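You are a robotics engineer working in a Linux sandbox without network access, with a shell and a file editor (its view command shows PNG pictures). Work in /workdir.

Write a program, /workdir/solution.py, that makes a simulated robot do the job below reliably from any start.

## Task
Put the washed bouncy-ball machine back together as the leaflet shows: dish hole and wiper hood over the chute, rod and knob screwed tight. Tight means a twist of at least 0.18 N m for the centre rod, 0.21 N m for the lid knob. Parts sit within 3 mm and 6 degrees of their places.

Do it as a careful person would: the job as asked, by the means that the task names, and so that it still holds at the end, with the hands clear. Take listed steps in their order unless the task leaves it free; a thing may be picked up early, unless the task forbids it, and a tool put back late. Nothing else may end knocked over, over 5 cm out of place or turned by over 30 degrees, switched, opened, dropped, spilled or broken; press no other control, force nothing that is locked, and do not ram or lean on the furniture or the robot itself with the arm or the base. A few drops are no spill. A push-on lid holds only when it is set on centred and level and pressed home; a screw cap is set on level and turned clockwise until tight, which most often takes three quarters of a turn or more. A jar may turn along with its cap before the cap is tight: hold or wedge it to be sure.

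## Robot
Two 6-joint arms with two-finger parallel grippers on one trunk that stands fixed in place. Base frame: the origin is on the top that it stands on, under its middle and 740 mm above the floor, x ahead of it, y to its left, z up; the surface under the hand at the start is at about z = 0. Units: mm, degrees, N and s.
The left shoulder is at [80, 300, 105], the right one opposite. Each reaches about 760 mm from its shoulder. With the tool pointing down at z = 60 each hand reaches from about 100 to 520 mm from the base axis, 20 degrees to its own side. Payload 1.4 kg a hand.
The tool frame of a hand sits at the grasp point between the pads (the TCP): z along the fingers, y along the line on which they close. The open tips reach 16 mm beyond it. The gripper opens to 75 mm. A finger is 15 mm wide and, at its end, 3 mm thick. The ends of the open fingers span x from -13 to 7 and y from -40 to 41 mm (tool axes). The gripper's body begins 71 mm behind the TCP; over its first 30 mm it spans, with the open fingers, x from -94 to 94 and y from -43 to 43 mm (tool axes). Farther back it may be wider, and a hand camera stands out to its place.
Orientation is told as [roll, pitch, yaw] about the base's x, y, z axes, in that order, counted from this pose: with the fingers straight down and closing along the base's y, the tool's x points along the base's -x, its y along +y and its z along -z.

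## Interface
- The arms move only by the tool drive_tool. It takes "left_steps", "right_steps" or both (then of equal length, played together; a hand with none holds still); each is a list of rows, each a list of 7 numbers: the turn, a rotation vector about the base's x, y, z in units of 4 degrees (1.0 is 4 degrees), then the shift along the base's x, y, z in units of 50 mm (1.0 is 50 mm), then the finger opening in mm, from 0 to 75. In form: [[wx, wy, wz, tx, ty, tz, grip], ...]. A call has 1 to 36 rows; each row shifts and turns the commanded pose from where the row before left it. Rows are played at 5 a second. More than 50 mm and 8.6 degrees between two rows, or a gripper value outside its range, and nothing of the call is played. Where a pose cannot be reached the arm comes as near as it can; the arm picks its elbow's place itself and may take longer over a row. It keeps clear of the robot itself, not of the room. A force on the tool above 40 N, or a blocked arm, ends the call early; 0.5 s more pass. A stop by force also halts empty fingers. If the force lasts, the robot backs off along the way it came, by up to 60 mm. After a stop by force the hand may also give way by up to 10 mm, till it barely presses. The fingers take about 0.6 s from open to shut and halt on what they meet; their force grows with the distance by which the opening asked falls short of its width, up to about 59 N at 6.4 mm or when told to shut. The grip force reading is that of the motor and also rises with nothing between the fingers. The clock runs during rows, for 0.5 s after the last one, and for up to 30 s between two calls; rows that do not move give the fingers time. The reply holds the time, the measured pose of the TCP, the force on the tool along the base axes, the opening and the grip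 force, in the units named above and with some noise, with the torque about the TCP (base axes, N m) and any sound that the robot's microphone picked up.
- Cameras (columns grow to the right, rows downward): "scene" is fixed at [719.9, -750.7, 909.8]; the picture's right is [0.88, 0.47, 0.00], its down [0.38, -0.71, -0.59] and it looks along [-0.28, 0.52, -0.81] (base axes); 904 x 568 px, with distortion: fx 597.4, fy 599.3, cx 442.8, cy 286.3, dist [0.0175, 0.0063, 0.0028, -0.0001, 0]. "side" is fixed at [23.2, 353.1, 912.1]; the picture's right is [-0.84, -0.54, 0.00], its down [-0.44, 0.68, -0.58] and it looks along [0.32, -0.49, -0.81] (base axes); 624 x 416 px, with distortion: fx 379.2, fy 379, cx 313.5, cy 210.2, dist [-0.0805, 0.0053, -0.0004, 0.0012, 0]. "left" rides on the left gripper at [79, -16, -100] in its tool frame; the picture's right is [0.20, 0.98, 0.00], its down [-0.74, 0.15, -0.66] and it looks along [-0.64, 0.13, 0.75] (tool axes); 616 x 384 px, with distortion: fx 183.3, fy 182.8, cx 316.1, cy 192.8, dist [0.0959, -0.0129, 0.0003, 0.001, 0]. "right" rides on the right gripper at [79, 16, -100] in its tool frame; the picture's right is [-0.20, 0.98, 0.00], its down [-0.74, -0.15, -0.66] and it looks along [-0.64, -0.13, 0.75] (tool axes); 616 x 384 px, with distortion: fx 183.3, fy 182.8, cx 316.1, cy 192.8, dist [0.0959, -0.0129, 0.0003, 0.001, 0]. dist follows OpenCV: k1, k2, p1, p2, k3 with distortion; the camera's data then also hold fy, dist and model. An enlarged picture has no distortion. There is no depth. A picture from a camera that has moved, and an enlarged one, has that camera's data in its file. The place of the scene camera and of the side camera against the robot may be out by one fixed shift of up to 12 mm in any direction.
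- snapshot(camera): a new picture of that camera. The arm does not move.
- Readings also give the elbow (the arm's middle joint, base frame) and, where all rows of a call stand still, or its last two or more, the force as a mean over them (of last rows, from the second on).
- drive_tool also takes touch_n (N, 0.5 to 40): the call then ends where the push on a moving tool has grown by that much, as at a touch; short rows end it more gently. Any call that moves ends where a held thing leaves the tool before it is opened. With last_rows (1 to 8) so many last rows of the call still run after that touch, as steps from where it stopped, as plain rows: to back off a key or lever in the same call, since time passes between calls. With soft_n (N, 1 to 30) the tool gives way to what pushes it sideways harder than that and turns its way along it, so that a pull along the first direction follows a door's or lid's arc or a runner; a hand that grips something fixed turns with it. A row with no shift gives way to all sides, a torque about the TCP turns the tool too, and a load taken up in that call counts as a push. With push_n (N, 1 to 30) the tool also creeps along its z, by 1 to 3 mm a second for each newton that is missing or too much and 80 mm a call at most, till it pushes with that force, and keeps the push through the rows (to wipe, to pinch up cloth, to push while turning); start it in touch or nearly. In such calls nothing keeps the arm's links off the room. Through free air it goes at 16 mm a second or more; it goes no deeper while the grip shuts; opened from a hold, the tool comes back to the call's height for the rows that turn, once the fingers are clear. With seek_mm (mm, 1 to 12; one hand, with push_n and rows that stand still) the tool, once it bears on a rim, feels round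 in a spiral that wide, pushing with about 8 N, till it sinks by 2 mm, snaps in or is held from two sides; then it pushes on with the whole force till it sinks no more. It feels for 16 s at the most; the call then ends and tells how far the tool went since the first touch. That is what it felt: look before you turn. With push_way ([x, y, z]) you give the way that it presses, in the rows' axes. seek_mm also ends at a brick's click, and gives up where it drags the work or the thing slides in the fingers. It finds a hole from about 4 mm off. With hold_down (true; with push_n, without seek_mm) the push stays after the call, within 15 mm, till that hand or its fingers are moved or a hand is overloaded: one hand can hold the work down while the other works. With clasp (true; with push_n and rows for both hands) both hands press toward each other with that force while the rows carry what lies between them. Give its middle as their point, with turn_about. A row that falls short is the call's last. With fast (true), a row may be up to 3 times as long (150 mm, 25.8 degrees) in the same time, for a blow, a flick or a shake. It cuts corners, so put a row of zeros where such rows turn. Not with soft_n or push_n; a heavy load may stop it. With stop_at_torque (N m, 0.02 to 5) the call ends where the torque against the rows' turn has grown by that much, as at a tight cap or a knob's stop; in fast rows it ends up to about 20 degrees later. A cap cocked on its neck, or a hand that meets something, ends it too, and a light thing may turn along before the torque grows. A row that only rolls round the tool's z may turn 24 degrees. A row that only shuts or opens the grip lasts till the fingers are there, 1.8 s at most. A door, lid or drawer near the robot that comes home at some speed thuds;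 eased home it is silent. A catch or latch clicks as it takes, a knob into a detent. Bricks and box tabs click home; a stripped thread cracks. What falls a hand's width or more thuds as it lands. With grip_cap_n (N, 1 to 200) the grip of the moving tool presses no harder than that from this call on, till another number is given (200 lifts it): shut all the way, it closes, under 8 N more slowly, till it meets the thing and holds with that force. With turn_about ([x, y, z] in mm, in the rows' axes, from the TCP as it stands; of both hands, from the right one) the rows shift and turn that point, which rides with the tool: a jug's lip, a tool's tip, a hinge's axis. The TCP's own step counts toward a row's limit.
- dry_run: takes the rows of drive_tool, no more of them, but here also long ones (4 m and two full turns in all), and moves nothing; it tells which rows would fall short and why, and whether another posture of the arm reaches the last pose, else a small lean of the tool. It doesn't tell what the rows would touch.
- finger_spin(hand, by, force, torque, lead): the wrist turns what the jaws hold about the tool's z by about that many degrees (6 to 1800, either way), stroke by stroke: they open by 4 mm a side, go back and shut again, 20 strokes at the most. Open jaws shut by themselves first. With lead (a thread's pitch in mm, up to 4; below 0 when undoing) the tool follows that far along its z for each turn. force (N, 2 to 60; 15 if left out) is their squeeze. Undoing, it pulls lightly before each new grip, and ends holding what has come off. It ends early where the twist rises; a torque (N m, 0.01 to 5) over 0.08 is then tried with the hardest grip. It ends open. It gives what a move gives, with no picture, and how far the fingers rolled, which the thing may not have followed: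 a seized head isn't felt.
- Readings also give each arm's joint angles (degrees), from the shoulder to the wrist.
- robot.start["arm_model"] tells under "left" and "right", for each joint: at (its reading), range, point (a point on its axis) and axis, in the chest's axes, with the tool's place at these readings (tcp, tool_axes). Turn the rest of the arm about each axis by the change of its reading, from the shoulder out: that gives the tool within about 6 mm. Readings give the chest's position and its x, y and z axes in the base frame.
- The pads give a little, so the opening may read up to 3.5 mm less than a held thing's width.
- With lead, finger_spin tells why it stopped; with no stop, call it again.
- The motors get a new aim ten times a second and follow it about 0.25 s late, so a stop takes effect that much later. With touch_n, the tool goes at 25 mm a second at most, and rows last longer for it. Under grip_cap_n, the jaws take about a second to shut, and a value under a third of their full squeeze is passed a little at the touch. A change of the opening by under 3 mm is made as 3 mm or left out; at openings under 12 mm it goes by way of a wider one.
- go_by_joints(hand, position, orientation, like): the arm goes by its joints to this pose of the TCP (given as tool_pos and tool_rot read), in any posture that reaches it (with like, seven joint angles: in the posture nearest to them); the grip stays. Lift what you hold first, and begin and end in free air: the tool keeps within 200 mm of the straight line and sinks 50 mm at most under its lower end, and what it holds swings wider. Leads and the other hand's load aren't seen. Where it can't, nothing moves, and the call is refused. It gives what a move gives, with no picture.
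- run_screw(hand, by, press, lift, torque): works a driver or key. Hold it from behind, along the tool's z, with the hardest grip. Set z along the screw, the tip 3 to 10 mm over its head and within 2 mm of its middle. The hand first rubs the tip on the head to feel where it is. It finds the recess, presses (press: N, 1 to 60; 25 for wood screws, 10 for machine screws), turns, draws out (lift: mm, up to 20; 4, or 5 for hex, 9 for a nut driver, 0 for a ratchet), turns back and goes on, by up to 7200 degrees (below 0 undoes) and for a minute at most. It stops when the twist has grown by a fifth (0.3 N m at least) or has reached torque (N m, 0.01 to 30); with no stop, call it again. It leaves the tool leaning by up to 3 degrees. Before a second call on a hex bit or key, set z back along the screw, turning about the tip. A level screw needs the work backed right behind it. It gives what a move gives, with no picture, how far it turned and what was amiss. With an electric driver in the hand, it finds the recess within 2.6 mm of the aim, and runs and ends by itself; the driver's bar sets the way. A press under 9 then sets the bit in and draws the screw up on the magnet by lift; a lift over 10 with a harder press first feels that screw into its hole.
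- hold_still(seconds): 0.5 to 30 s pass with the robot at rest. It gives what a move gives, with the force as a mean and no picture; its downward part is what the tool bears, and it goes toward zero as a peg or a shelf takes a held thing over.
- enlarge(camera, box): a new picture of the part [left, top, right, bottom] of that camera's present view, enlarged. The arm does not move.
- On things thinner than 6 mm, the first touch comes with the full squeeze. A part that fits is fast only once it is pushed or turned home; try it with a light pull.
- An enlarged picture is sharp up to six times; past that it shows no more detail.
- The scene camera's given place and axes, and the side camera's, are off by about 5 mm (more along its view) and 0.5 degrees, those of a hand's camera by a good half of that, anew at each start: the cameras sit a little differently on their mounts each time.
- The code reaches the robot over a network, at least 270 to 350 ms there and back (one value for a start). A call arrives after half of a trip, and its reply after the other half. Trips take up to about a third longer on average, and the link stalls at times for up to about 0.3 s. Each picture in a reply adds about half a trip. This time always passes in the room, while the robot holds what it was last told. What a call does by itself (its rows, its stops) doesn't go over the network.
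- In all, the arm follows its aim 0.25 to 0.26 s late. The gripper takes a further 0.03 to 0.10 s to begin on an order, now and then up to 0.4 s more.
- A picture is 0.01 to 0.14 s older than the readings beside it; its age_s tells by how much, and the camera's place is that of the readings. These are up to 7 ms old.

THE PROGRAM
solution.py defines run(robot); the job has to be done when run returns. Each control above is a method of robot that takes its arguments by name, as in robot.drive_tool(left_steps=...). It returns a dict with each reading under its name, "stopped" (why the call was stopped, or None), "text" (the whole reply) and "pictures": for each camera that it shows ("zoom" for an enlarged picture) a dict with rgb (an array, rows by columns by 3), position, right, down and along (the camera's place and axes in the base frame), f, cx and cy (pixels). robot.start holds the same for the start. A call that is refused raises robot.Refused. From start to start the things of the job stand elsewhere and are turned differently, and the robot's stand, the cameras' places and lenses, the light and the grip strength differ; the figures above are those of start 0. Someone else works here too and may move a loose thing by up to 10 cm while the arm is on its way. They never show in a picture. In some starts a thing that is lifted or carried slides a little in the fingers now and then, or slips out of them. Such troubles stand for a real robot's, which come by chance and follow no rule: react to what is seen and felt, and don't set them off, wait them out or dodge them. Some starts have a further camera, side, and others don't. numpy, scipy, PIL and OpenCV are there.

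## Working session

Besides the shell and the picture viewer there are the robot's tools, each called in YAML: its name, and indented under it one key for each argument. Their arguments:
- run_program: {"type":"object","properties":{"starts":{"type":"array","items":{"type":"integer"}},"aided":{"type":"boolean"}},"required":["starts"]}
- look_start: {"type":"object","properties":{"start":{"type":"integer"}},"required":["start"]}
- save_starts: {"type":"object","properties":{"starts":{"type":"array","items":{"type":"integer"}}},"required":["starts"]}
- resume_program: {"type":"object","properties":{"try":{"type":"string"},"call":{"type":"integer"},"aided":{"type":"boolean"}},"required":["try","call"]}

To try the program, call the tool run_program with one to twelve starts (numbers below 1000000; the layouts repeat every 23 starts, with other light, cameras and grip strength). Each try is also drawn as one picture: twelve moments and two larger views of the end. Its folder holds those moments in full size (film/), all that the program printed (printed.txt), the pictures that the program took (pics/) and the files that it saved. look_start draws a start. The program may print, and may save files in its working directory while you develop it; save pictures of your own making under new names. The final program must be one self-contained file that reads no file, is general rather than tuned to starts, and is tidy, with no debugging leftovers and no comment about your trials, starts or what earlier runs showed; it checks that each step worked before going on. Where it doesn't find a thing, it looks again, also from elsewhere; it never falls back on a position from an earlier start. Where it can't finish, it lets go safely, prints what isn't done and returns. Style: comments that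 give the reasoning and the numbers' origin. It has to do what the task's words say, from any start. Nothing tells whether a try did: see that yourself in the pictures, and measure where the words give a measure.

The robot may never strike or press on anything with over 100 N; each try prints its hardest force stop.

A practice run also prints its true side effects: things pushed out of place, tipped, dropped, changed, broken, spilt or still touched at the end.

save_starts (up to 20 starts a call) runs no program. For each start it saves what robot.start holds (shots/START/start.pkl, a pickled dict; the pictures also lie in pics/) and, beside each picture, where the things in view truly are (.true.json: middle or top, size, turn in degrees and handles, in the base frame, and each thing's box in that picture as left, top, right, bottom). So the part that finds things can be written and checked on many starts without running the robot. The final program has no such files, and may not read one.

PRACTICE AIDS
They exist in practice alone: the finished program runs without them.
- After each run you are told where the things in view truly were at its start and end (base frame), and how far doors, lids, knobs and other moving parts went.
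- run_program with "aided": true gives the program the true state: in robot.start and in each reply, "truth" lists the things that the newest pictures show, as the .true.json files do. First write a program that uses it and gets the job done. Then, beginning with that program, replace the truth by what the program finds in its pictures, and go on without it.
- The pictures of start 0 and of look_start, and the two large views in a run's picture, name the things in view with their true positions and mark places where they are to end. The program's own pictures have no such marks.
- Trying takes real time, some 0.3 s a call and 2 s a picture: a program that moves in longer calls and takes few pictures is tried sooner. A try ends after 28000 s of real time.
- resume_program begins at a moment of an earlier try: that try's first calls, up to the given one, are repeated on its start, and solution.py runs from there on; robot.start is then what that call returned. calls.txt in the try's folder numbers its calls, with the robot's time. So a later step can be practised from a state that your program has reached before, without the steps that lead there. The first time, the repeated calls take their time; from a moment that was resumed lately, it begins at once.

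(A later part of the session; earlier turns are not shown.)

View /workdir/runs/003_start18/film.png

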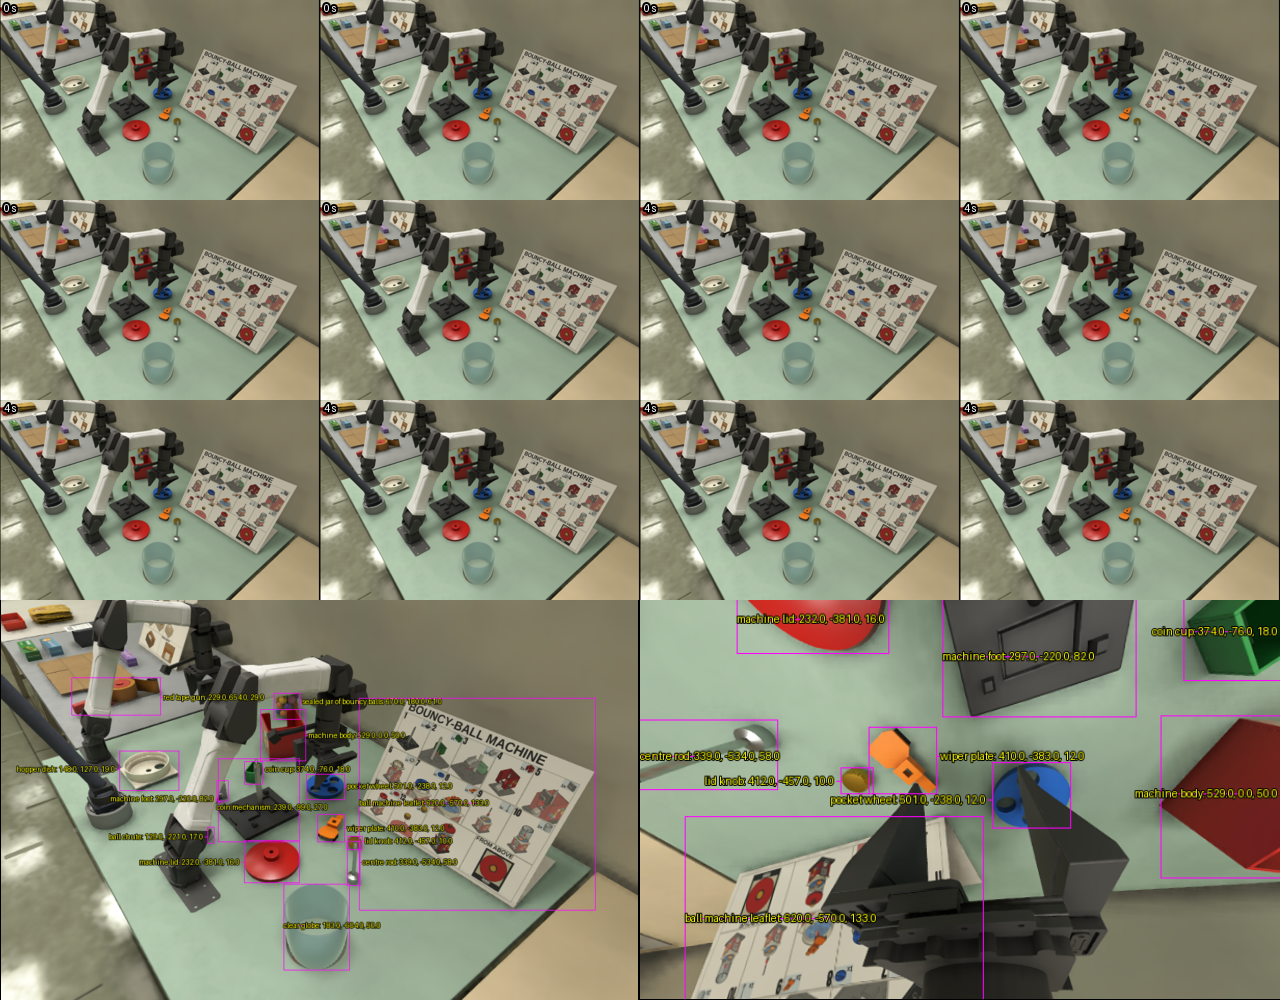

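View /workdir/runs/003_start18/pics/002_zoom.png

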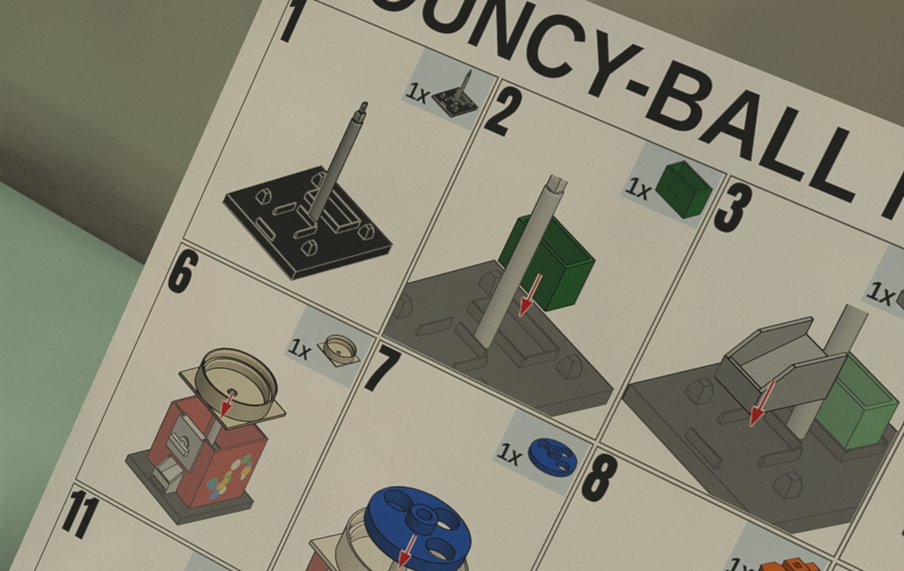

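View /workdir/runs/003_start18/pics/004_zoom.png

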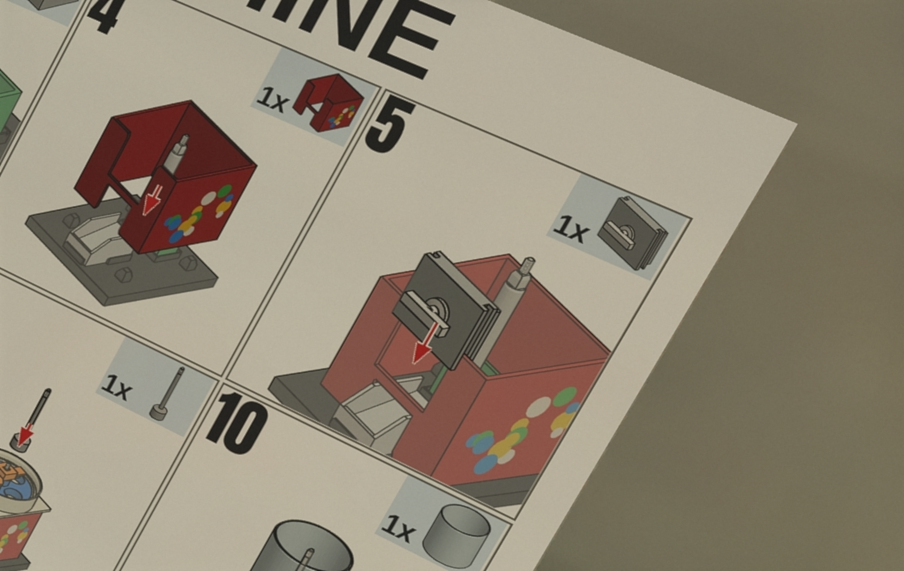

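View /workdir/runs/003_start18/pics/008_zoom.png

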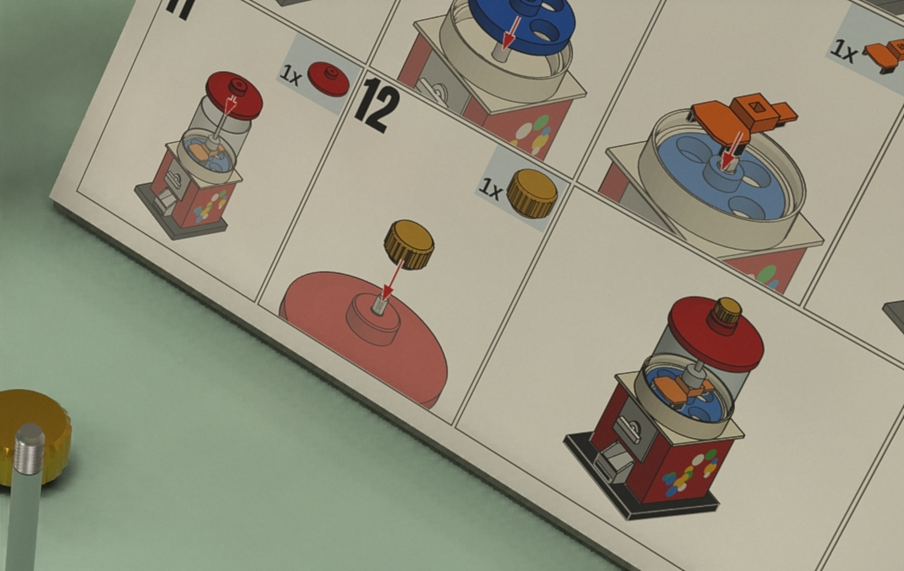

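View /workdir/runs/003_start18/pics/007_zoom.png

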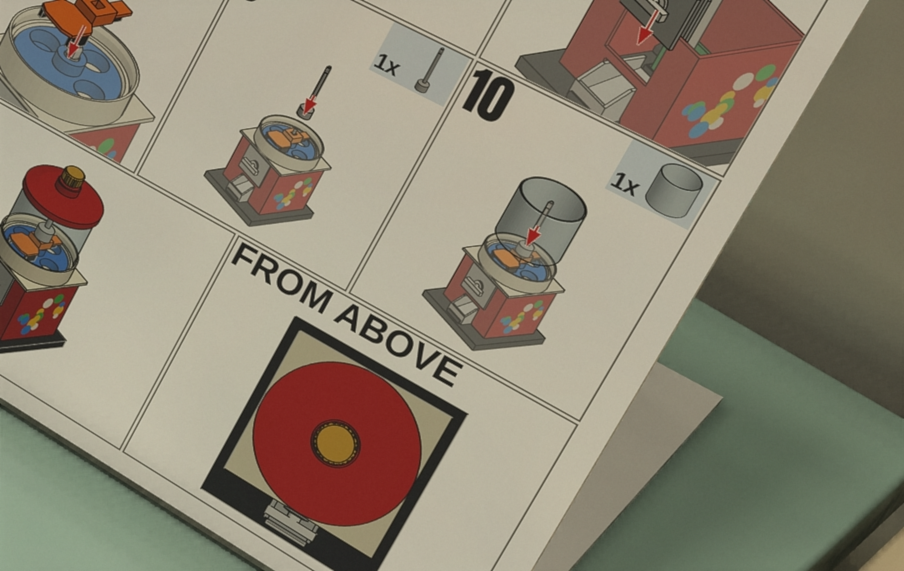

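```bash
cd /workdir; cat > solution.py <<'EOF'
import numpy as np, time, pickle, os
def proj(p,X):
    d=np.array(X)-p['position']
    z=d@p['along']
    return np.array([p['cx']+p['f']*(d@p['right'])/z, p['cy']+p['f']*(d@p['down'])/z]),z
def run(robot):
    print(os.getcwd(), os.cpu_count())
    t0=time.time()
    r=robot.drive_tool(left_steps=[[0,-1,0,-0.1,0,0.5,75]]*8,right_steps=[[0,-1,0,-0.1,0,0.5,75]]*8)
    print(time.time()-t0, list(r), list(r['pictures']))
    print(r['text'])
    T={t['name']:t for t in robot.start['truth']}
    out=[]
    for n,t in T.items():
        if 'leaflet' in n or 'tape' in n: continue
        for c in ('scene','side'):
            p=robot.start['pictures'][c]
            u,z=proj(p,t['centre'])
            h=max(0.62*np.linalg.norm(t['size'])*p['f']/z, p['rgb'].shape[0]/12)
            H,W=p['rgb'].shape[:2]
            if not(0<u[0]<W and 0<u[1]<H): continue
            t0=time.time()
            try:
                r=robot.enlarge(camera=c,box=[int(max(0,u[0]-h)),int(max(0,u[1]-h)),int(min(W,u[0]+h)),int(min(H,u[1]+h))])
            except robot.Refused as e:
                print(e); continue
            print(n,c,time.time()-t0,r['text'],r['pictures']['zoom']['rgb'].shape)
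            out.append((n,c,t,r['pictures']['zoom']))
    pickle.dump(out,open('zooms.pkl','wb'))
EOF
```

```text
(no output)
```

run_program:
  starts: [10,14,19,22]
  aided: true

```text
start 10: the program ran to its end; ended at 17 s after 27 calls; force stops 0; side effects: none; picture: runs/004_start10/film.png
truly, at the start (base frame, mm): machine foot middle [308.0, -35.0, 82.0], turned -91.0 degrees; coin cup middle [128.0, -79.0, 18.0], turned 149.0 degrees; ball chute middle [187.0, 82.0, 17.0], turned 68.0 degrees; machine body middle [433.0, 383.0, 50.0], turned -151.0 degrees; coin mechanism middle [387.0, -160.0, 27.0], turned 29.0 degrees; hopper dish middle [256.0, 315.0, 19.0], turned 65.0 degrees; pocket wheel middle [200.0, -202.0, 12.0], turned 61.0 degrees; wiper plate middle [458.0, -57.0, 12.0], turned -101.0 degrees; clear globe middle [380.0, -345.0, 50.0], turned -97.0 degrees; machine lid middle [202.0, -371.0, 16.0], turned 152.0 degrees; centre rod middle [398.0, -229.0, 58.0], turned -90.0 degrees; lid knob middle [522.0, 52.0, 10.0], turned -74.0 degrees; ball machine leaflet middle [651.0, -257.0, 133.0], turned -87.0 degrees; sealed jar of bouncy balls middle [670.0, 380.0, 61.0], turned -90.0 degrees
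truly, at the end (base frame, mm): machine foot middle [308.0, -35.0, 82.0], turned -91.0 degrees; coin cup middle [128.0, -79.0, 18.0], turned 149.0 degrees; ball chute middle [187.0, 82.0, 17.0], turned 68.0 degrees; machine body middle [433.0, 383.0, 50.0], turned -151.0 degrees; coin mechanism middle [387.0, -160.0, 27.0], turned 29.0 degrees; hopper dish middle [256.0, 315.0, 19.0], turned 65.0 degrees; pocket wheel middle [200.0, -202.0, 12.0], turned 61.0 degrees; wiper plate middle [458.0, -57.0, 12.0], turned -101.0 degrees; clear globe middle [380.0, -345.0, 50.0], turned -97.0 degrees; machine lid middle [202.0, -371.0, 16.0], turned 152.0 degrees; centre rod middle [398.0, -229.0, 58.0], turned -90.0 degrees; lid knob middle [522.0, 52.0, 10.0], turned -74.0 degrees; ball machine leaflet middle [651.0, -257.0, 133.0], turned -87.0 degrees; sealed jar of bouncy balls middle [670.0, 380.0, 61.0], turned -90.0 degrees
96997 2.66 times; it has an f, cx and cy of its own (571, 904, 3)
machine foot side 0.9965691566467285 2.88 times; it has an f, cx and cy of its own (414, 624, 3)
coin cup scene 1.5596740245819092 6.02 times; it has an f, cx and cy of its own (571, 904, 3)
coin cup side 0.8113832473754883 5.87 times; it has an f, cx and cy of its own (414, 624, 3)
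ball chute scene 1.4124796390533447 6.10 times; it has an f, cx and cy of its own (571, 904, 3)
ball chute side 0.8151273727416992 5.96 times; it has an f, cx and cy of its own (414, 624, 3)
machine body scene 1.794881820678711 3.24 times; it has an f, cx and cy of its own (571, 904, 3)
machine body side 0.8492574691772461 4.20 times; it has an f, cx and cy of its own (414, 624, 3)
coin mechanism scene 1.0548827648162842 6.08 times; it has an f, cx and cy of its own (571, 904, 3)
coin mechanism side 0.9536325931549072 5.96 times; it has an f, cx and cy of its own (414, 624, 3)
hopper dish scene 1.4268906116485596 3.40 times; it has an f, cx and cy of its own (571, 904, 3)
hopper dish side 1.0058279037475586 4.43 times; it has an f, cx and cy of its own (414, 624, 3)
pocket wheel scene 1.2359602451324463 5.34 times; it has an f, cx and cy of its own (571, 904, 3)
pocket wheel side 0.9228918552398682 5.48 times; it has an f, cx and cy of its own (414, 624, 3)
wiper plate scene 1.1832876205444336 6.02 times; it has an f, cx and cy of its own (571, 904, 3)
wiper plate side 0.779416561126709 5.87 times; it has an f, cx and cy of its own (414, 624, 3)
clear globe scene 1.792755365371704 4.44 times; it has an f, cx and cy of its own (571, 904, 3)
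clear globe side 1.2176923751831055 4.16 times; it has an f, cx and cy of its own (414, 624, 3)
machine lid scene 1.2034788131713867 4.72 times; it has an f, cx and cy of its own (571, 904, 3)
machine lid side 1.1293799877166748 4.43 times; it has an f, cx and cy of its own (414, 624, 3)
centre rod scene 1.3471879959106445 6.09 times; it has an f, cx and cy of its own (571, 904, 3)
centre rod side 1.0263729095458984 5.93 times; it has an f, cx and cy of its own (414, 624, 3)
lid knob scene 1.2270307540893555 6.09 times; it has an f, cx and cy of its own (571, 904, 3)
lid knob side 0.7390260696411133 5.92 times; it has an f, cx and cy of its own (414, 624, 3)
sealed jar of bouncy balls scene 1.3676860332489014 3.66 times; it has an f, cx and cy of its own (571, 904, 3)
sealed jar of bouncy balls side 0.7671794891357422 4.29 times; it has an f, cx and cy of its own (414, 624, 3)

start 14: the program ran to its end; ended at 17 s after 27 calls; force stops 0; side effects: none; picture: runs/004_start14/film.png
truly, at the start (base frame, mm): machine foot middle [357.0, 13.0, 82.0], turned 85.0 degrees; coin cup middle [254.0, 182.0, 18.0], turned 50.0 degrees; ball chute middle [516.0, 6.0, 17.0], turned -41.0 degrees; machine body middle [509.0, 301.0, 50.0], turned 92.0 degrees; coin mechanism middle [485.0, 168.0, 27.0], turned -154.0 degrees; hopper dish middle [222.0, 326.0, 19.0], turned -35.0 degrees; pocket wheel middle [165.0, -14.0, 12.0], turned 53.0 degrees; wiper plate middle [196.0, -154.0, 12.0], turned -58.0 degrees; clear globe middle [455.0, -426.0, 50.0], turned -8.0 degrees; machine lid middle [281.0, -307.0, 16.0], turned 137.0 degrees; centre rod middle [454.0, -174.0, 58.0], turned -114.0 degrees; lid knob middle [546.0, 86.0, 10.0], turned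 -175.0 degrees; ball machine leaflet middle [640.0, -328.0, 133.0], turned -90.0 degrees; sealed jar of bouncy balls middle [670.0, 380.0, 61.0], turned -90.0 degrees
truly, at the end (base frame, mm): machine foot middle [357.0, 13.0, 82.0], turned 85.0 degrees; coin cup middle [254.0, 182.0, 18.0], turned 50.0 degrees; ball chute middle [516.0, 6.0, 17.0], turned -41.0 degrees; machine body middle [509.0, 301.0, 50.0], turned 92.0 degrees; coin mechanism middle [485.0, 168.0, 27.0], turned -154.0 degrees; hopper dish middle [222.0, 326.0, 19.0], turned -35.0 degrees; pocket wheel middle [165.0, -14.0, 12.0], turned 53.0 degrees; wiper plate middle [196.0, -154.0, 12.0], turned -58.0 degrees; clear globe middle [455.0, -426.0, 50.0], turned -8.0 degrees; machine lid middle [281.0, -307.0, 16.0], turned 137.0 degrees; centre rod middle [454.0, -174.0, 58.0], turned -114.0 degrees; lid knob middle [546.0, 86.0, 10.0], turned -175.0 degrees; ball machine leaflet middle [640.0, -328.0, 133.0], turned -90.0 degrees; sealed jar of bouncy balls middle [670.0, 380.0, 61.0], turned -90.0 degrees
66016 2.54 times; it has an f, cx and cy of its own (571, 904, 3)
machine foot side 0.8842322826385498 3.04 times; it has an f, cx and cy of its own (414, 624, 3)
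coin cup scene 1.6147534847259521 6.09 times; it has an f, cx and cy of its own (571, 904, 3)
coin cup side 1.0009171962738037 5.85 times; it has an f, cx and cy of its own (414, 624, 3)
ball chute scene 1.2539048194885254 6.02 times; it has an f, cx and cy of its own (571, 904, 3)
ball chute side 0.9603631496429443 5.85 times; it has an f, cx and cy of its own (414, 624, 3)
machine body scene 2.1517763137817383 4.33 times; it has an f, cx and cy of its own (571, 904, 3)
machine body side 0.8387866020202637 3.53 times; it has an f, cx and cy of its own (414, 624, 3)
coin mechanism scene 1.3413634300231934 6.02 times; it has an f, cx and cy of its own (571, 904, 3)
coin mechanism side 0.7378487586975098 5.89 times; it has an f, cx and cy of its own (414, 624, 3)
hopper dish scene 1.3009583950042725 4.21 times; it has an f, cx and cy of its own (571, 904, 3)
hopper dish side 0.7702326774597168 3.88 times; it has an f, cx and cy of its own (414, 624, 3)
pocket wheel scene 1.3369908332824707 4.44 times; it has an f, cx and cy of its own (571, 904, 3)
pocket wheel side 0.8231537342071533 5.97 times; it has an f, cx and cy of its own (414, 624, 3)
wiper plate scene 1.396078109741211 6.04 times; it has an f, cx and cy of its own (571, 904, 3)
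wiper plate side 0.7164950370788574 5.97 times; it has an f, cx and cy of its own (414, 624, 3)
clear globe scene 1.908670425415039 3.19 times; it has an f, cx and cy of its own (571, 904, 3)
clear globe side 0.9047598838806152 5.30 times; it has an f, cx and cy of its own (414, 624, 3)
machine lid scene 1.4588007926940918 3.42 times; it has an f, cx and cy of its own (571, 904, 3)
machine lid side 0.8166310787200928 5.61 times; it has an f, cx and cy of its own (414, 624, 3)
centre rod scene 1.5000920295715332 5.55 times; it has an f, cx and cy of its own (571, 904, 3)
centre rod side 0.8973252773284912 5.94 times; it has an f, cx and cy of its own (414, 624, 3)
lid knob scene 1.594724416732788 6.02 times; it has an f, cx and cy of its own (571, 904, 3)
lid knob side 0.7873282432556152 5.91 times; it has an f, cx and cy of its own (414, 624, 3)
sealed jar of bouncy balls scene 1.2759482860565186 4.81 times; it has an f, cx and cy of its own (571, 904, 3)
sealed jar of bouncy balls side 0.6852364540100098 4.86 times; it has an f, cx and cy of its own (414, 624, 3)

start 19: the program ran to its end; ended at 16 s after 26 calls; force stops 0; side effects: none; picture: runs/004_start19/film.png
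truly, at the start (base frame, mm): machine foot middle [330.0, -131.0, 82.0], turned 98.0 degrees; coin cup middle [582.0, -129.0, 18.0], turned -52.0 degrees; ball chute middle [252.0, 6.0, 17.0], turned 12.0 degrees; machine body middle [478.0, 108.0, 50.0], turned -51.0 degrees; coin mechanism middle [151.0, 9.0, 27.0], turned 126.0 degrees; hopper dish middle [301.0, 130.0, 19.0], turned -93.0 degrees; pocket wheel middle [213.0, -365.0, 12.0], turned -94.0 degrees; wiper plate middle [396.0, -270.0, 12.0], turned 77.0 degrees; clear globe middle [401.0, -523.0, 50.0], turned -67.0 degrees; machine lid middle [172.0, -519.0, 16.0], turned 26.0 degrees; centre rod middle [441.0, -355.0, 58.0], turned -63.0 degrees; lid knob middle [462.0, -33.0, 10.0], turned -32.0 degrees; ball machine leaflet middle [610.0, -415.0, 133.0], turned -91.0 degrees; sealed jar of bouncy balls middle [670.0, 280.0, 61.0], turned -90.0 degrees
truly, at the end (base frame, mm): machine foot middle [330.0, -131.0, 82.0], turned 98.0 degrees; coin cup middle [582.0, -129.0, 18.0], turned -52.0 degrees; ball chute middle [252.0, 6.0, 17.0], turned 12.0 degrees; machine body middle [478.0, 108.0, 50.0], turned -51.0 degrees; coin mechanism middle [151.0, 9.0, 27.0], turned 126.0 degrees; hopper dish middle [301.0, 130.0, 19.0], turned -93.0 degrees; pocket wheel middle [213.0, -365.0, 12.0], turned -94.0 degrees; wiper plate middle [396.0, -270.0, 12.0], turned 77.0 degrees; clear globe middle [401.0, -523.0, 50.0], turned -67.0 degrees; machine lid middle [172.0, -519.0, 16.0], turned 26.0 degrees; centre rod middle [441.0, -355.0, 58.0], turned -63.0 degrees; lid knob middle [462.0, -33.0, 10.0], turned -32.0 degrees; ball machine leaflet middle [610.0, -415.0, 133.0], turned -91.0 degrees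; sealed jar of bouncy balls middle [670.0, 280.0, 61.0], turned -90.0 degrees
0.1, 0.1, 105.0]
chest axes: [[1.0, 0.0, 0.0], [0.0, 1.0, 0.0], [0.0, 0.0, 1.0]]
machine foot scene 1.4651329517364502 2.65 times; it has an f, cx and cy of its own (571, 904, 3)
machine foot side 0.851691484451294 3.09 times; it has an f, cx and cy of its own (414, 624, 3)
coin cup scene 1.5084545612335205 6.02 times; it has an f, cx and cy of its own (571, 904, 3)
coin cup side 1.024824619293213 5.87 times; it has an f, cx and cy of its own (414, 624, 3)
ball chute scene 1.3927721977233887 6.11 times; it has an f, cx and cy of its own (571, 904, 3)
ball chute side 0.8076622486114502 5.82 times; it has an f, cx and cy of its own (414, 624, 3)
machine body scene 1.683650255203247 3.72 times; it has an f, cx and cy of its own (571, 904, 3)
machine body side 0.8484811782836914 3.68 times; it has an f, cx and cy of its own (414, 624, 3)
coin mechanism scene 1.4983656406402588 6.08 times; it has an f, cx and cy of its own (571, 904, 3)
coin mechanism side 0.7497689723968506 5.82 times; it has an f, cx and cy of its own (414, 624, 3)
hopper dish scene 1.2897093296051025 3.67 times; it has an f, cx and cy of its own (571, 904, 3)
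hopper dish side 0.8095014095306396 4.07 times; it has an f, cx and cy of its own (414, 624, 3)
pocket wheel scene 1.5112974643707275 5.25 times; it has an f, cx and cy of its own (571, 904, 3)
pocket wheel side 0.8967025279998779 5.97 times; it has an f, cx and cy of its own (414, 624, 3)
wiper plate scene 1.363476037979126 6.02 times; it has an f, cx and cy of its own (571, 904, 3)
wiper plate side 0.9027543067932129 5.97 times; it has an f, cx and cy of its own (414, 624, 3)
clear globe scene 1.8099689483642578 4.46 times; it has an f, cx and cy of its own (571, 904, 3)
clear globe side 0.8454735279083252 5.22 times; it has an f, cx and cy of its own (414, 624, 3)
machine lid scene 1.4684419631958008 4.54 times; it has an f, cx and cy of its own (571, 904, 3)
machine lid side 0.9009280204772949 5.93 times; it has an f, cx and cy of its own (414, 624, 3)
centre rod scene 1.513524055480957 6.02 times; it has an f, cx and cy of its own (571, 904, 3)
centre rod side 0.8674254417419434 5.95 times; it has an f, cx and cy of its own (414, 624, 3)
lid knob scene 1.5588634014129639 6.03 times; it has an f, cx and cy of its own (571, 904, 3)
lid knob side 0.8314933776855469 5.89 times; it has an f, cx and cy of its own (414, 624, 3)
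sealed jar of bouncy balls scene 1.3192873001098633 3.88 times; it has an f, cx and cy of its own (571, 904, 3)

start 22: the program ran to its end; ended at 18 s after 29 calls; force stops 0; side effects: none; picture: runs/004_start22/film.png
truly, at the start (base frame, mm): machine foot middle [302.0, 194.0, 82.0], turned -94.0 degrees; coin cup middle [188.0, 315.0, 18.0], turned 24.0 degrees; ball chute middle [453.0, 247.0, 17.0], turned 178.0 degrees; machine body middle [490.0, 515.0, 50.0], turned -144.0 degrees; coin mechanism middle [557.0, 167.0, 27.0], turned 168.0 degrees; hopper dish middle [95.0, 487.0, 19.0], turned 156.0 degrees; pocket wheel middle [178.0, 41.0, 12.0], turned 171.0 degrees; wiper plate middle [162.0, 185.0, 12.0], turned -158.0 degrees; clear globe middle [332.0, -63.0, 50.0], turned 75.0 degrees; machine lid middle [217.0, -218.0, 16.0], turned 90.0 degrees; centre rod middle [477.0, -93.0, 58.0], turned -75.0 degrees; lid knob middle [549.0, 225.0, 10.0], turned -89.0 degrees; ball machine leaflet middle [622.0, -185.0, 133.0], turned -94.0 degrees; red toy fish middle [320.0, -665.0, 20.0], turned -65.0 degrees; sealed jar of bouncy balls middle [670.0, 580.0, 61.0], turned -90.0 degrees
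truly, at the end (base frame, mm): machine foot middle [302.0, 194.0, 82.0], turned -94.0 degrees; coin cup middle [188.0, 315.0, 18.0], turned 24.0 degrees; ball chute middle [453.0, 247.0, 17.0], turned 178.0 degrees; machine body middle [490.0, 515.0, 50.0], turned -144.0 degrees; coin mechanism middle [557.0, 167.0, 27.0], turned 168.0 degrees; hopper dish middle [95.0, 487.0, 19.0], turned 156.0 degrees; pocket wheel middle [178.0, 41.0, 12.0], turned 171.0 degrees; wiper plate middle [162.0, 185.0, 12.0], turned -158.0 degrees; clear globe middle [332.0, -63.0, 50.0], turned 75.0 degrees; machine lid middle [217.0, -218.0, 16.0], turned 90.0 degrees; centre rod middle [477.0, -93.0, 58.0], turned -75.0 degrees; lid knob middle [549.0, 225.0, 10.0], turned -89.0 degrees; ball machine leaflet middle [622.0, -185.0, 133.0], turned -94.0 degrees
00586 6.04 times; it has an f, cx and cy of its own (571, 904, 3)
coin cup side 0.9229683876037598 5.96 times; it has an f, cx and cy of its own (414, 624, 3)
ball chute scene 1.5762405395507812 6.03 times; it has an f, cx and cy of its own (571, 904, 3)
ball chute side 1.0399868488311768 5.95 times; it has an f, cx and cy of its own (414, 624, 3)
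machine body scene 1.6307957172393799 3.39 times; it has an f, cx and cy of its own (571, 904, 3)
machine body side 0.8271133899688721 4.69 times; it has an f, cx and cy of its own (414, 624, 3)
coin mechanism scene 1.341050386428833 6.09 times; it has an f, cx and cy of its own (571, 904, 3)
coin mechanism side 0.9389870166778564 5.91 times; it has an f, cx and cy of its own (414, 624, 3)
hopper dish scene 1.5002658367156982 3.86 times; it has an f, cx and cy of its own (571, 904, 3)
hopper dish side 0.7642884254455566 4.22 times; it has an f, cx and cy of its own (414, 624, 3)
pocket wheel scene 1.4725637435913086 6.09 times; it has an f, cx and cy of its own (571, 904, 3)
pocket wheel side 0.7706038951873779 5.97 times; it has an f, cx and cy of its own (414, 624, 3)
wiper plate scene 1.426133394241333 6.03 times; it has an f, cx and cy of its own (571, 904, 3)
wiper plate side 1.12980055809021 5.97 times; it has an f, cx and cy of its own (414, 624, 3)
clear globe scene 1.265803337097168 4.89 times; it has an f, cx and cy of its own (571, 904, 3)
clear globe side 0.8258638381958008 5.68 times; it has an f, cx and cy of its own (414, 624, 3)
machine lid scene 1.5978925228118896 5.78 times; it has an f, cx and cy of its own (571, 904, 3)
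machine lid side 0.7469408512115479 5.80 times; it has an f, cx and cy of its own (414, 624, 3)
centre rod scene 1.4385790824890137 6.02 times; it has an f, cx and cy of its own (571, 904, 3)
centre rod side 0.8899340629577637 5.82 times; it has an f, cx and cy of its own (414, 624, 3)
lid knob scene 1.5820279121398926 6.10 times; it has an f, cx and cy of its own (571, 904, 3)
lid knob side 0.9517946243286133 5.85 times; it has an f, cx and cy of its own (414, 624, 3)
red toy fish scene 1.661494255065918 6.02 times; it has an f, cx and cy of its own (571, 904, 3)
red toy fish side 1.3533129692077637 5.65 times; it has an f, cx and cy of its own (414, 624, 3)
sealed jar of bouncy balls scene 1.245086908340454 4.11 times; it has an f, cx and cy of its own (571, 904, 3)
sealed jar of bouncy balls side 0.8595781326293945 4.91 times; it has an f, cx and cy of its own (414, 624, 3)
```

```bash
cd /workdir; ls runs runs/*start10; cat runs/*start10/printed.txt
```

```text
runs:
003_start18
004_start10
004_start14
004_start19
004_start22

runs/004_start10:
calls.txt
film
film.png
pics
printed.txt
solution.py
zooms.pkl
/workdir/runs/004_start10 2
1.1133918762207031 ['stopped', 'text', 't', 'left_tool_pos', 'left_tool_rot', 'left_force', 'left_wrist_torque', 'left_width', 'left_grasp_force', 'left_joint angles', 'left_elbow', 'left hand out of reach, approached as far as the arm can', 'right_tool_pos', 'right_tool_rot', 'right_force', 'right_wrist_torque', 'right_width', 'right_grasp_force', 'right_joint angles', 'right_elbow', 'right hand out of reach, approached as far as the arm can', "left joints allow a turn about the tool's z of", "right joints allow a turn about the tool's z of", 'chest position', 'chest axes', 'truth', 'pictures'] []
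t: 2.1
left_tool_pos: [365.5, 296.4, 284.2]
left_tool_rot: [-0.3, -25.6, 0.0]
left_force: [0.9, 0.3, -0.4]
left_wrist_torque: [-0.02, -0.01, 0.01]
left_width: 75.1
left_grasp_force: 0.2
left_joint angles: [0.6, 4.3, 0.0, 62.5, 87.6, 90.0, 0.5]
left_elbow: [100.1, 300.0, 368.1]
left hand out of reach, approached as far as the arm can: row 7 (row 7: joint 4 at its end (1 is at the shoulder); short by 11.0 mm and 1.0 degrees)
right_tool_pos: [366.7, -298.0, 272.8]
right_tool_rot: [0.3, -23.3, 0.0]
right_force: [1.9, 0.6, 0.7]
right_wrist_torque: [0.0, -0.01, -0.02]
right_width: 75.1
right_grasp_force: 0.0
right_joint angles: [0.2, 5.3, 0.0, 63.9, 87.5, 89.8, 0.2]
right_elbow: [104.0, -300.1, 368.0]
right hand out of reach, approached as far as the arm can: row 7 (row 7: joint 4 at its end (1 is at the shoulder); short by 20.0 mm and 2.0 degrees)
left joints allow a turn about the tool's z of: [120.0, -120.0]
right joints allow a turn about the tool's z of: [120.0, -120.0]
chest position: [0.0, -0.0, 104.9]
chest axes: [[1.0, 0.0, 0.0], [0.0, 1.0, 0.0], [0.0, 0.0, 1.0]]
machine foot scene 1.658686876296997 2.66 times; it has an f, cx and cy of its own (571, 904, 3)
machine foot side 0.9965691566467285 2.88 times; it has an f, cx and cy of its own (414, 624, 3)
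coin cup scene 1.5596740245819092 6.02 times; it has an f, cx and cy of its own (571, 904, 3)
coin cup side 0.8113832473754883 5.87 times; it has an f, cx and cy of its own (414, 624, 3)
ball chute scene 1.4124796390533447 6.10 times; it has an f, cx and cy of its own (571, 904, 3)
ball chute side 0.8151273727416992 5.96 times; it has an f, cx and cy of its own (414, 624, 3)
machine body scene 1.794881820678711 3.24 times; it has an f, cx and cy of its own (571, 904, 3)
machine body side 0.8492574691772461 4.20 times; it has an f, cx and cy of its own (414, 624, 3)
coin mechanism scene 1.0548827648162842 6.08 times; it has an f, cx and cy of its own (571, 904, 3)
coin mechanism side 0.9536325931549072 5.96 times; it has an f, cx and cy of its own (414, 624, 3)
hopper dish scene 1.4268906116485596 3.40 times; it has an f, cx and cy of its own (571, 904, 3)
hopper dish side 1.0058279037475586 4.43 times; it has an f, cx and cy of its own (414, 624, 3)
pocket wheel scene 1.2359602451324463 5.34 times; it has an f, cx and cy of its own (571, 904, 3)
pocket wheel side 0.9228918552398682 5.48 times; it has an f, cx and cy of its own (414, 624, 3)
wiper plate scene 1.1832876205444336 6.02 times; it has an f, cx and cy of its own (571, 904, 3)
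wiper plate side 0.779416561126709 5.87 times; it has an f, cx and cy of its own (414, 624, 3)
clear globe scene 1.792755365371704 4.44 times; it has an f, cx and cy of its own (571, 904, 3)
clear globe side 1.2176923751831055 4.16 times; it has an f, cx and cy of its own (414, 624, 3)
machine lid scene 1.2034788131713867 4.72 times; it has an f, cx and cy of its own (571, 904, 3)
machine lid side 1.1293799877166748 4.43 times; it has an f, cx and cy of its own (414, 624, 3)
centre rod scene 1.3471879959106445 6.09 times; it has an f, cx and cy of its own (571, 904, 3)
centre rod side 1.0263729095458984 5.93 times; it has an f, cx and cy of its own (414, 624, 3)
lid knob scene 1.2270307540893555 6.09 times; it has an f, cx and cy of its own (571, 904, 3)
lid knob side 0.7390260696411133 5.92 times; it has an f, cx and cy of its own (414, 624, 3)
sealed jar of bouncy balls scene 1.3676860332489014 3.66 times; it has an f, cx and cy of its own (571, 904, 3)
sealed jar of bouncy balls side 0.7671794891357422 4.29 times; it has an f, cx and cy of its own (414, 624, 3)
```

```bash
cd /workdir; cat > sheet.py <<'EOF'
import pickle,glob,cv2,numpy as np,sys
Z=[]
for f in sorted(glob.glob('runs/004*/zooms.pkl')): Z+=pickle.load(open(f,'rb'))
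names=sorted({z[0] for z in Z})
for n in names:
    ims=[]
    for z in Z:
        if z[0]==n and z[1]=='scene':
            im=z[3]['rgb'][:,166:737,::-1]
            ims.append(im)
    while len(ims)<4: ims.append(np.zeros_like(ims[0]))
    cv2.imwrite('view/z_%s.png'%n.replace(' ','_'),np.vstack([np.hstack(ims[:2]),np.hstack(ims[2:4])]))
EOF
python3 sheet.py; ls view
```

```text
sc0.png
sc12.png
sc18.png
sc6.png
z_ball_chute.png
z_centre_rod.png
z_clear_globe.png
z_coin_cup.png
z_coin_mechanism.png
z_hopper_dish.png
z_lid_knob.png
z_machine_body.png
z_machine_foot.png
z_machine_lid.png
z_pocket_wheel.png
z_red_toy_fish.png
z_sealed_jar_of_bouncy_balls.png
z_wiper_plate.png
```

View /workdir/view/z_machine_foot.png

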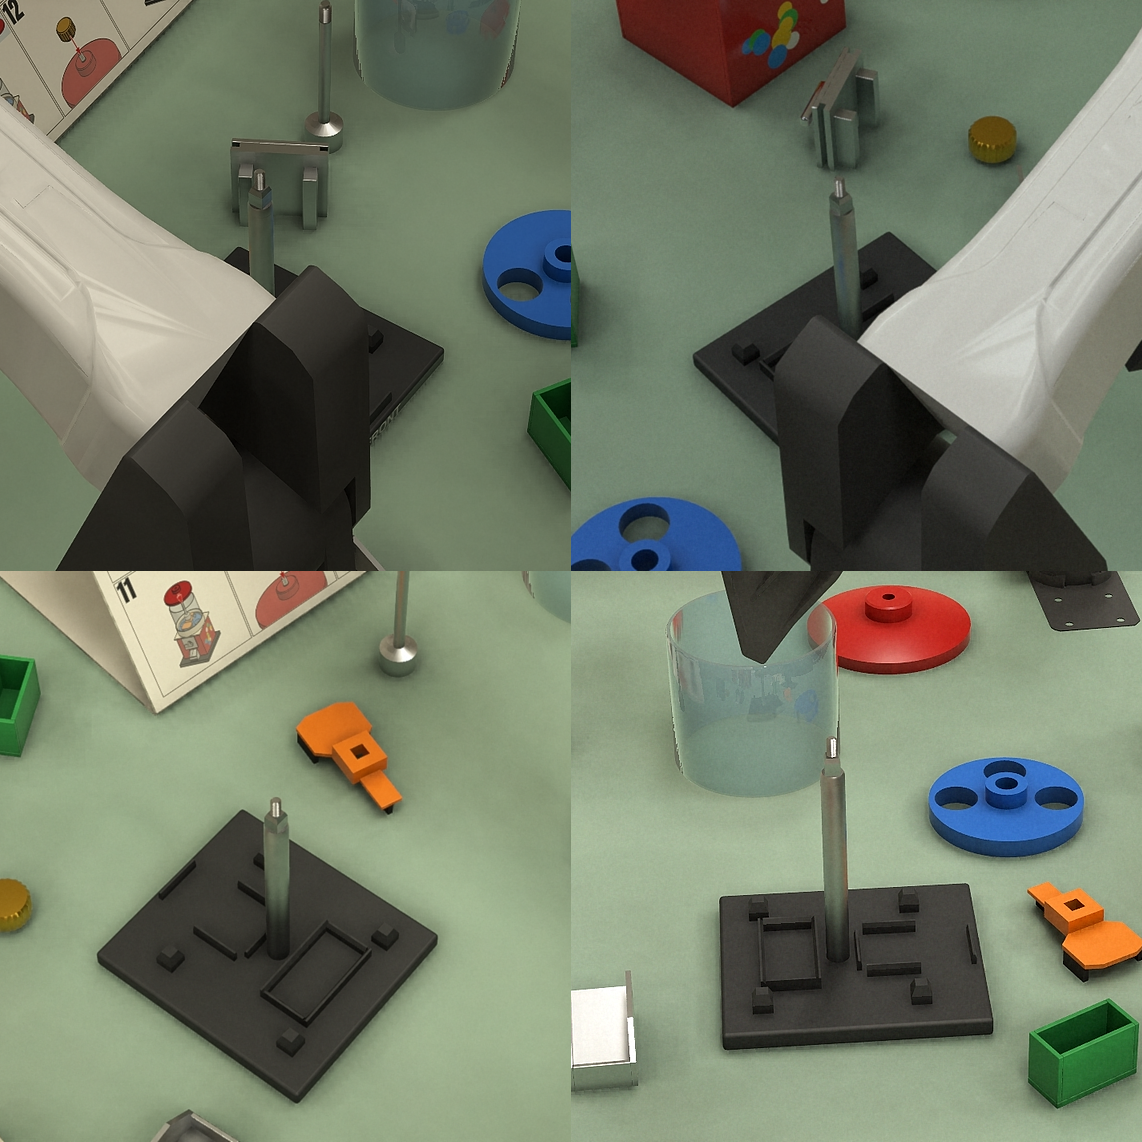

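View /workdir/view/z_coin_mechanism.png

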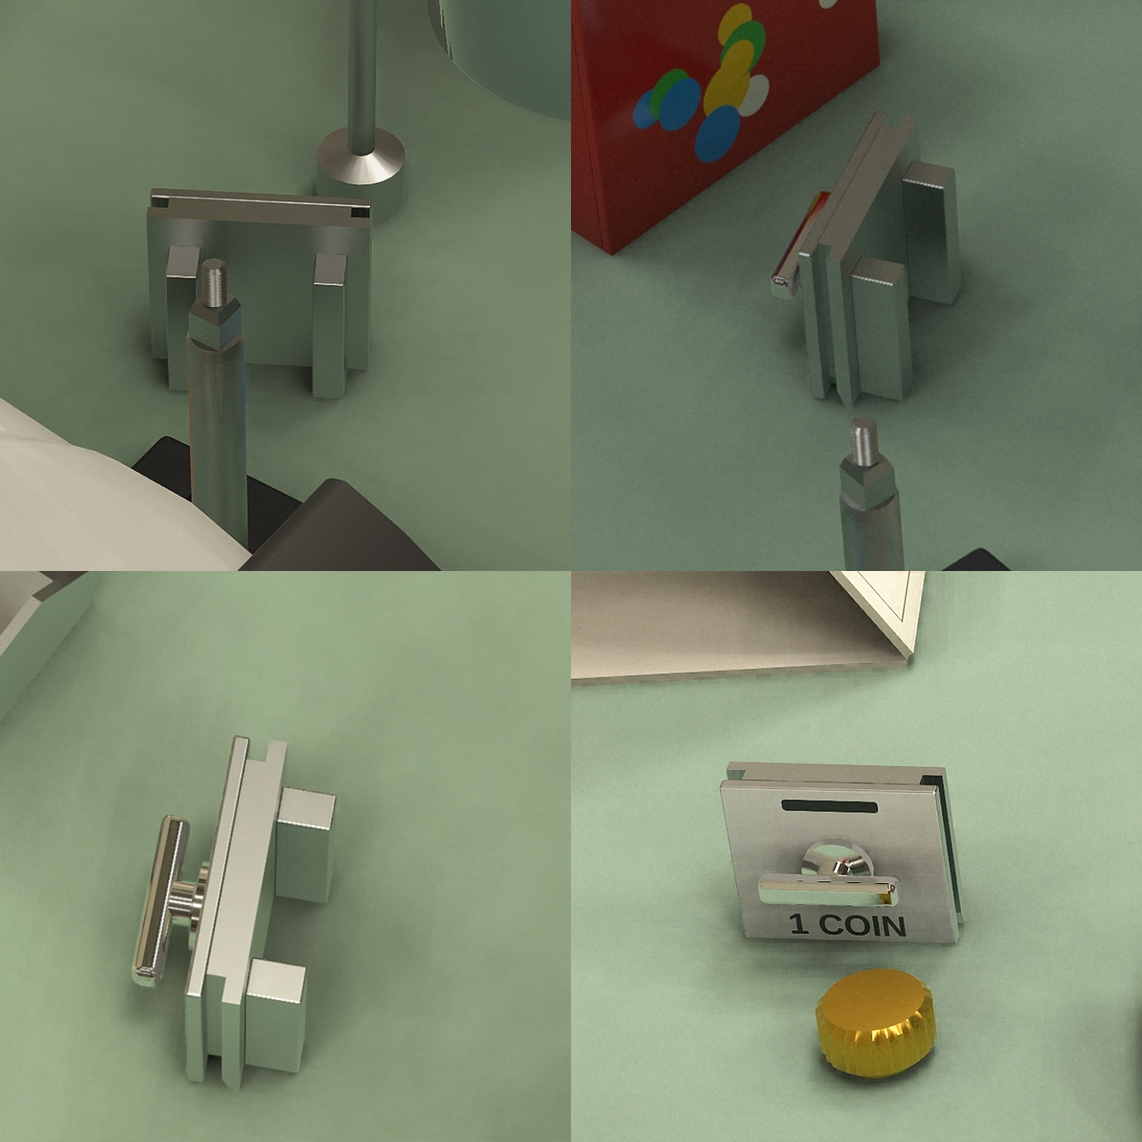

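View /workdir/view/z_ball_chute.png

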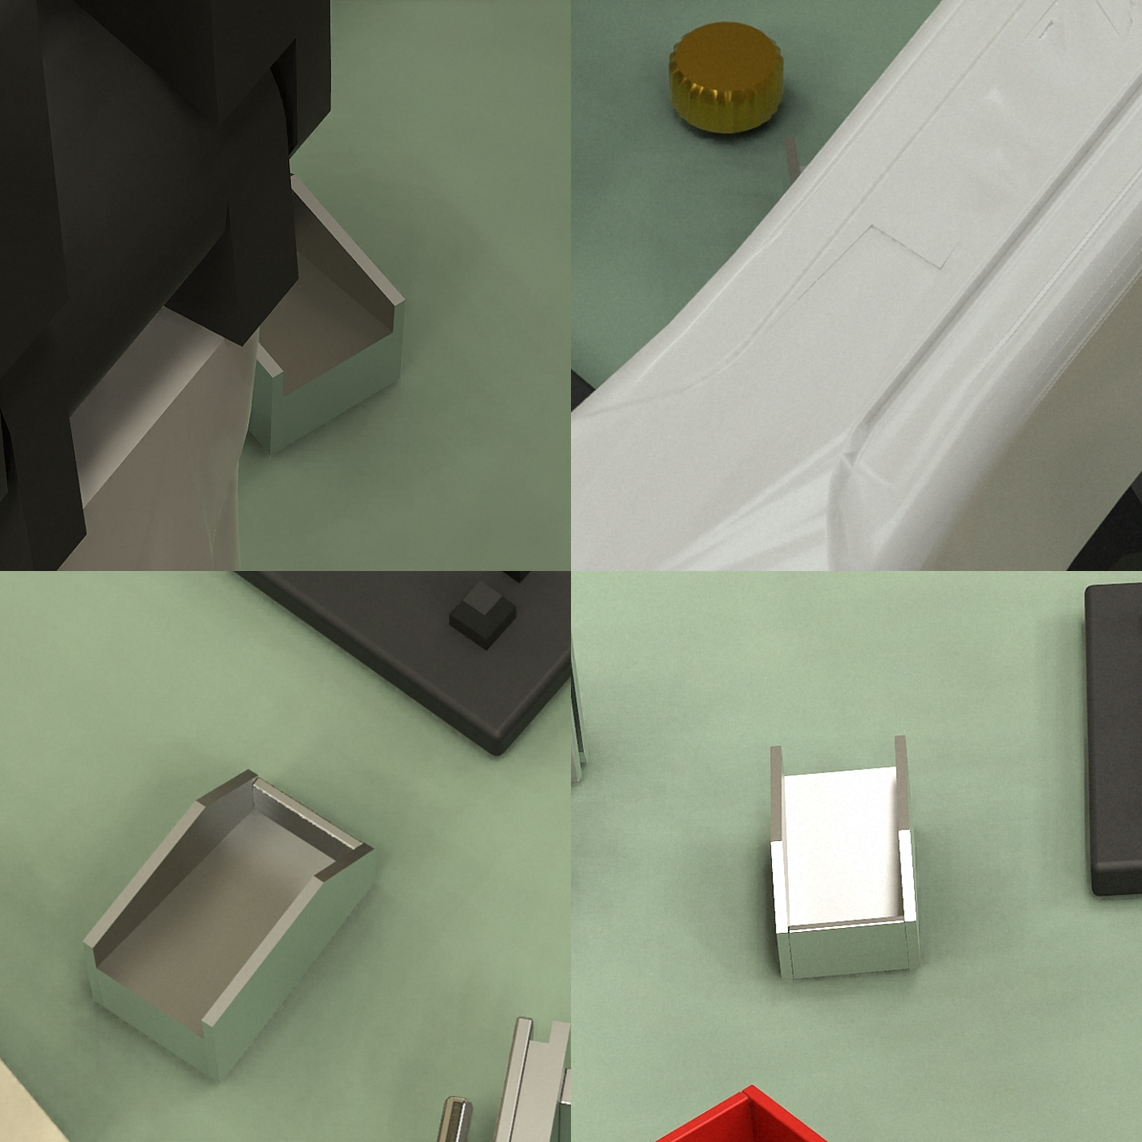

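```bash
cd /workdir; python3 - <<'EOF'
import pickle,glob,cv2,numpy as np
Z=[]
for f in sorted(glob.glob('runs/004*/zooms.pkl')): Z+=pickle.load(open(f,'rb'))
def g(n,k): return [z for z in Z if z[0]==n and z[1]=='scene'][k][3]['rgb'][:,166:737,::-1]
ims=[g('machine body',0),g('machine body',3),g('hopper dish',2),g('hopper dish',3),g('wiper plate',0),g('wiper plate',3)]
cv2.imwrite('view/a.png',np.vstack([np.hstack(ims[:3]),np.hstack(ims[3:])]))
ims=[g('pocket wheel',3),g('clear globe',0),g('machine lid',3),g('centre rod',0),g('coin cup',3),g('clear globe',1)]
cv2.imwrite('view/b.png',np.vstack([np.hstack(ims[:3]),np.hstack(ims[3:])]))
EOF
```

```text
(no output)
```

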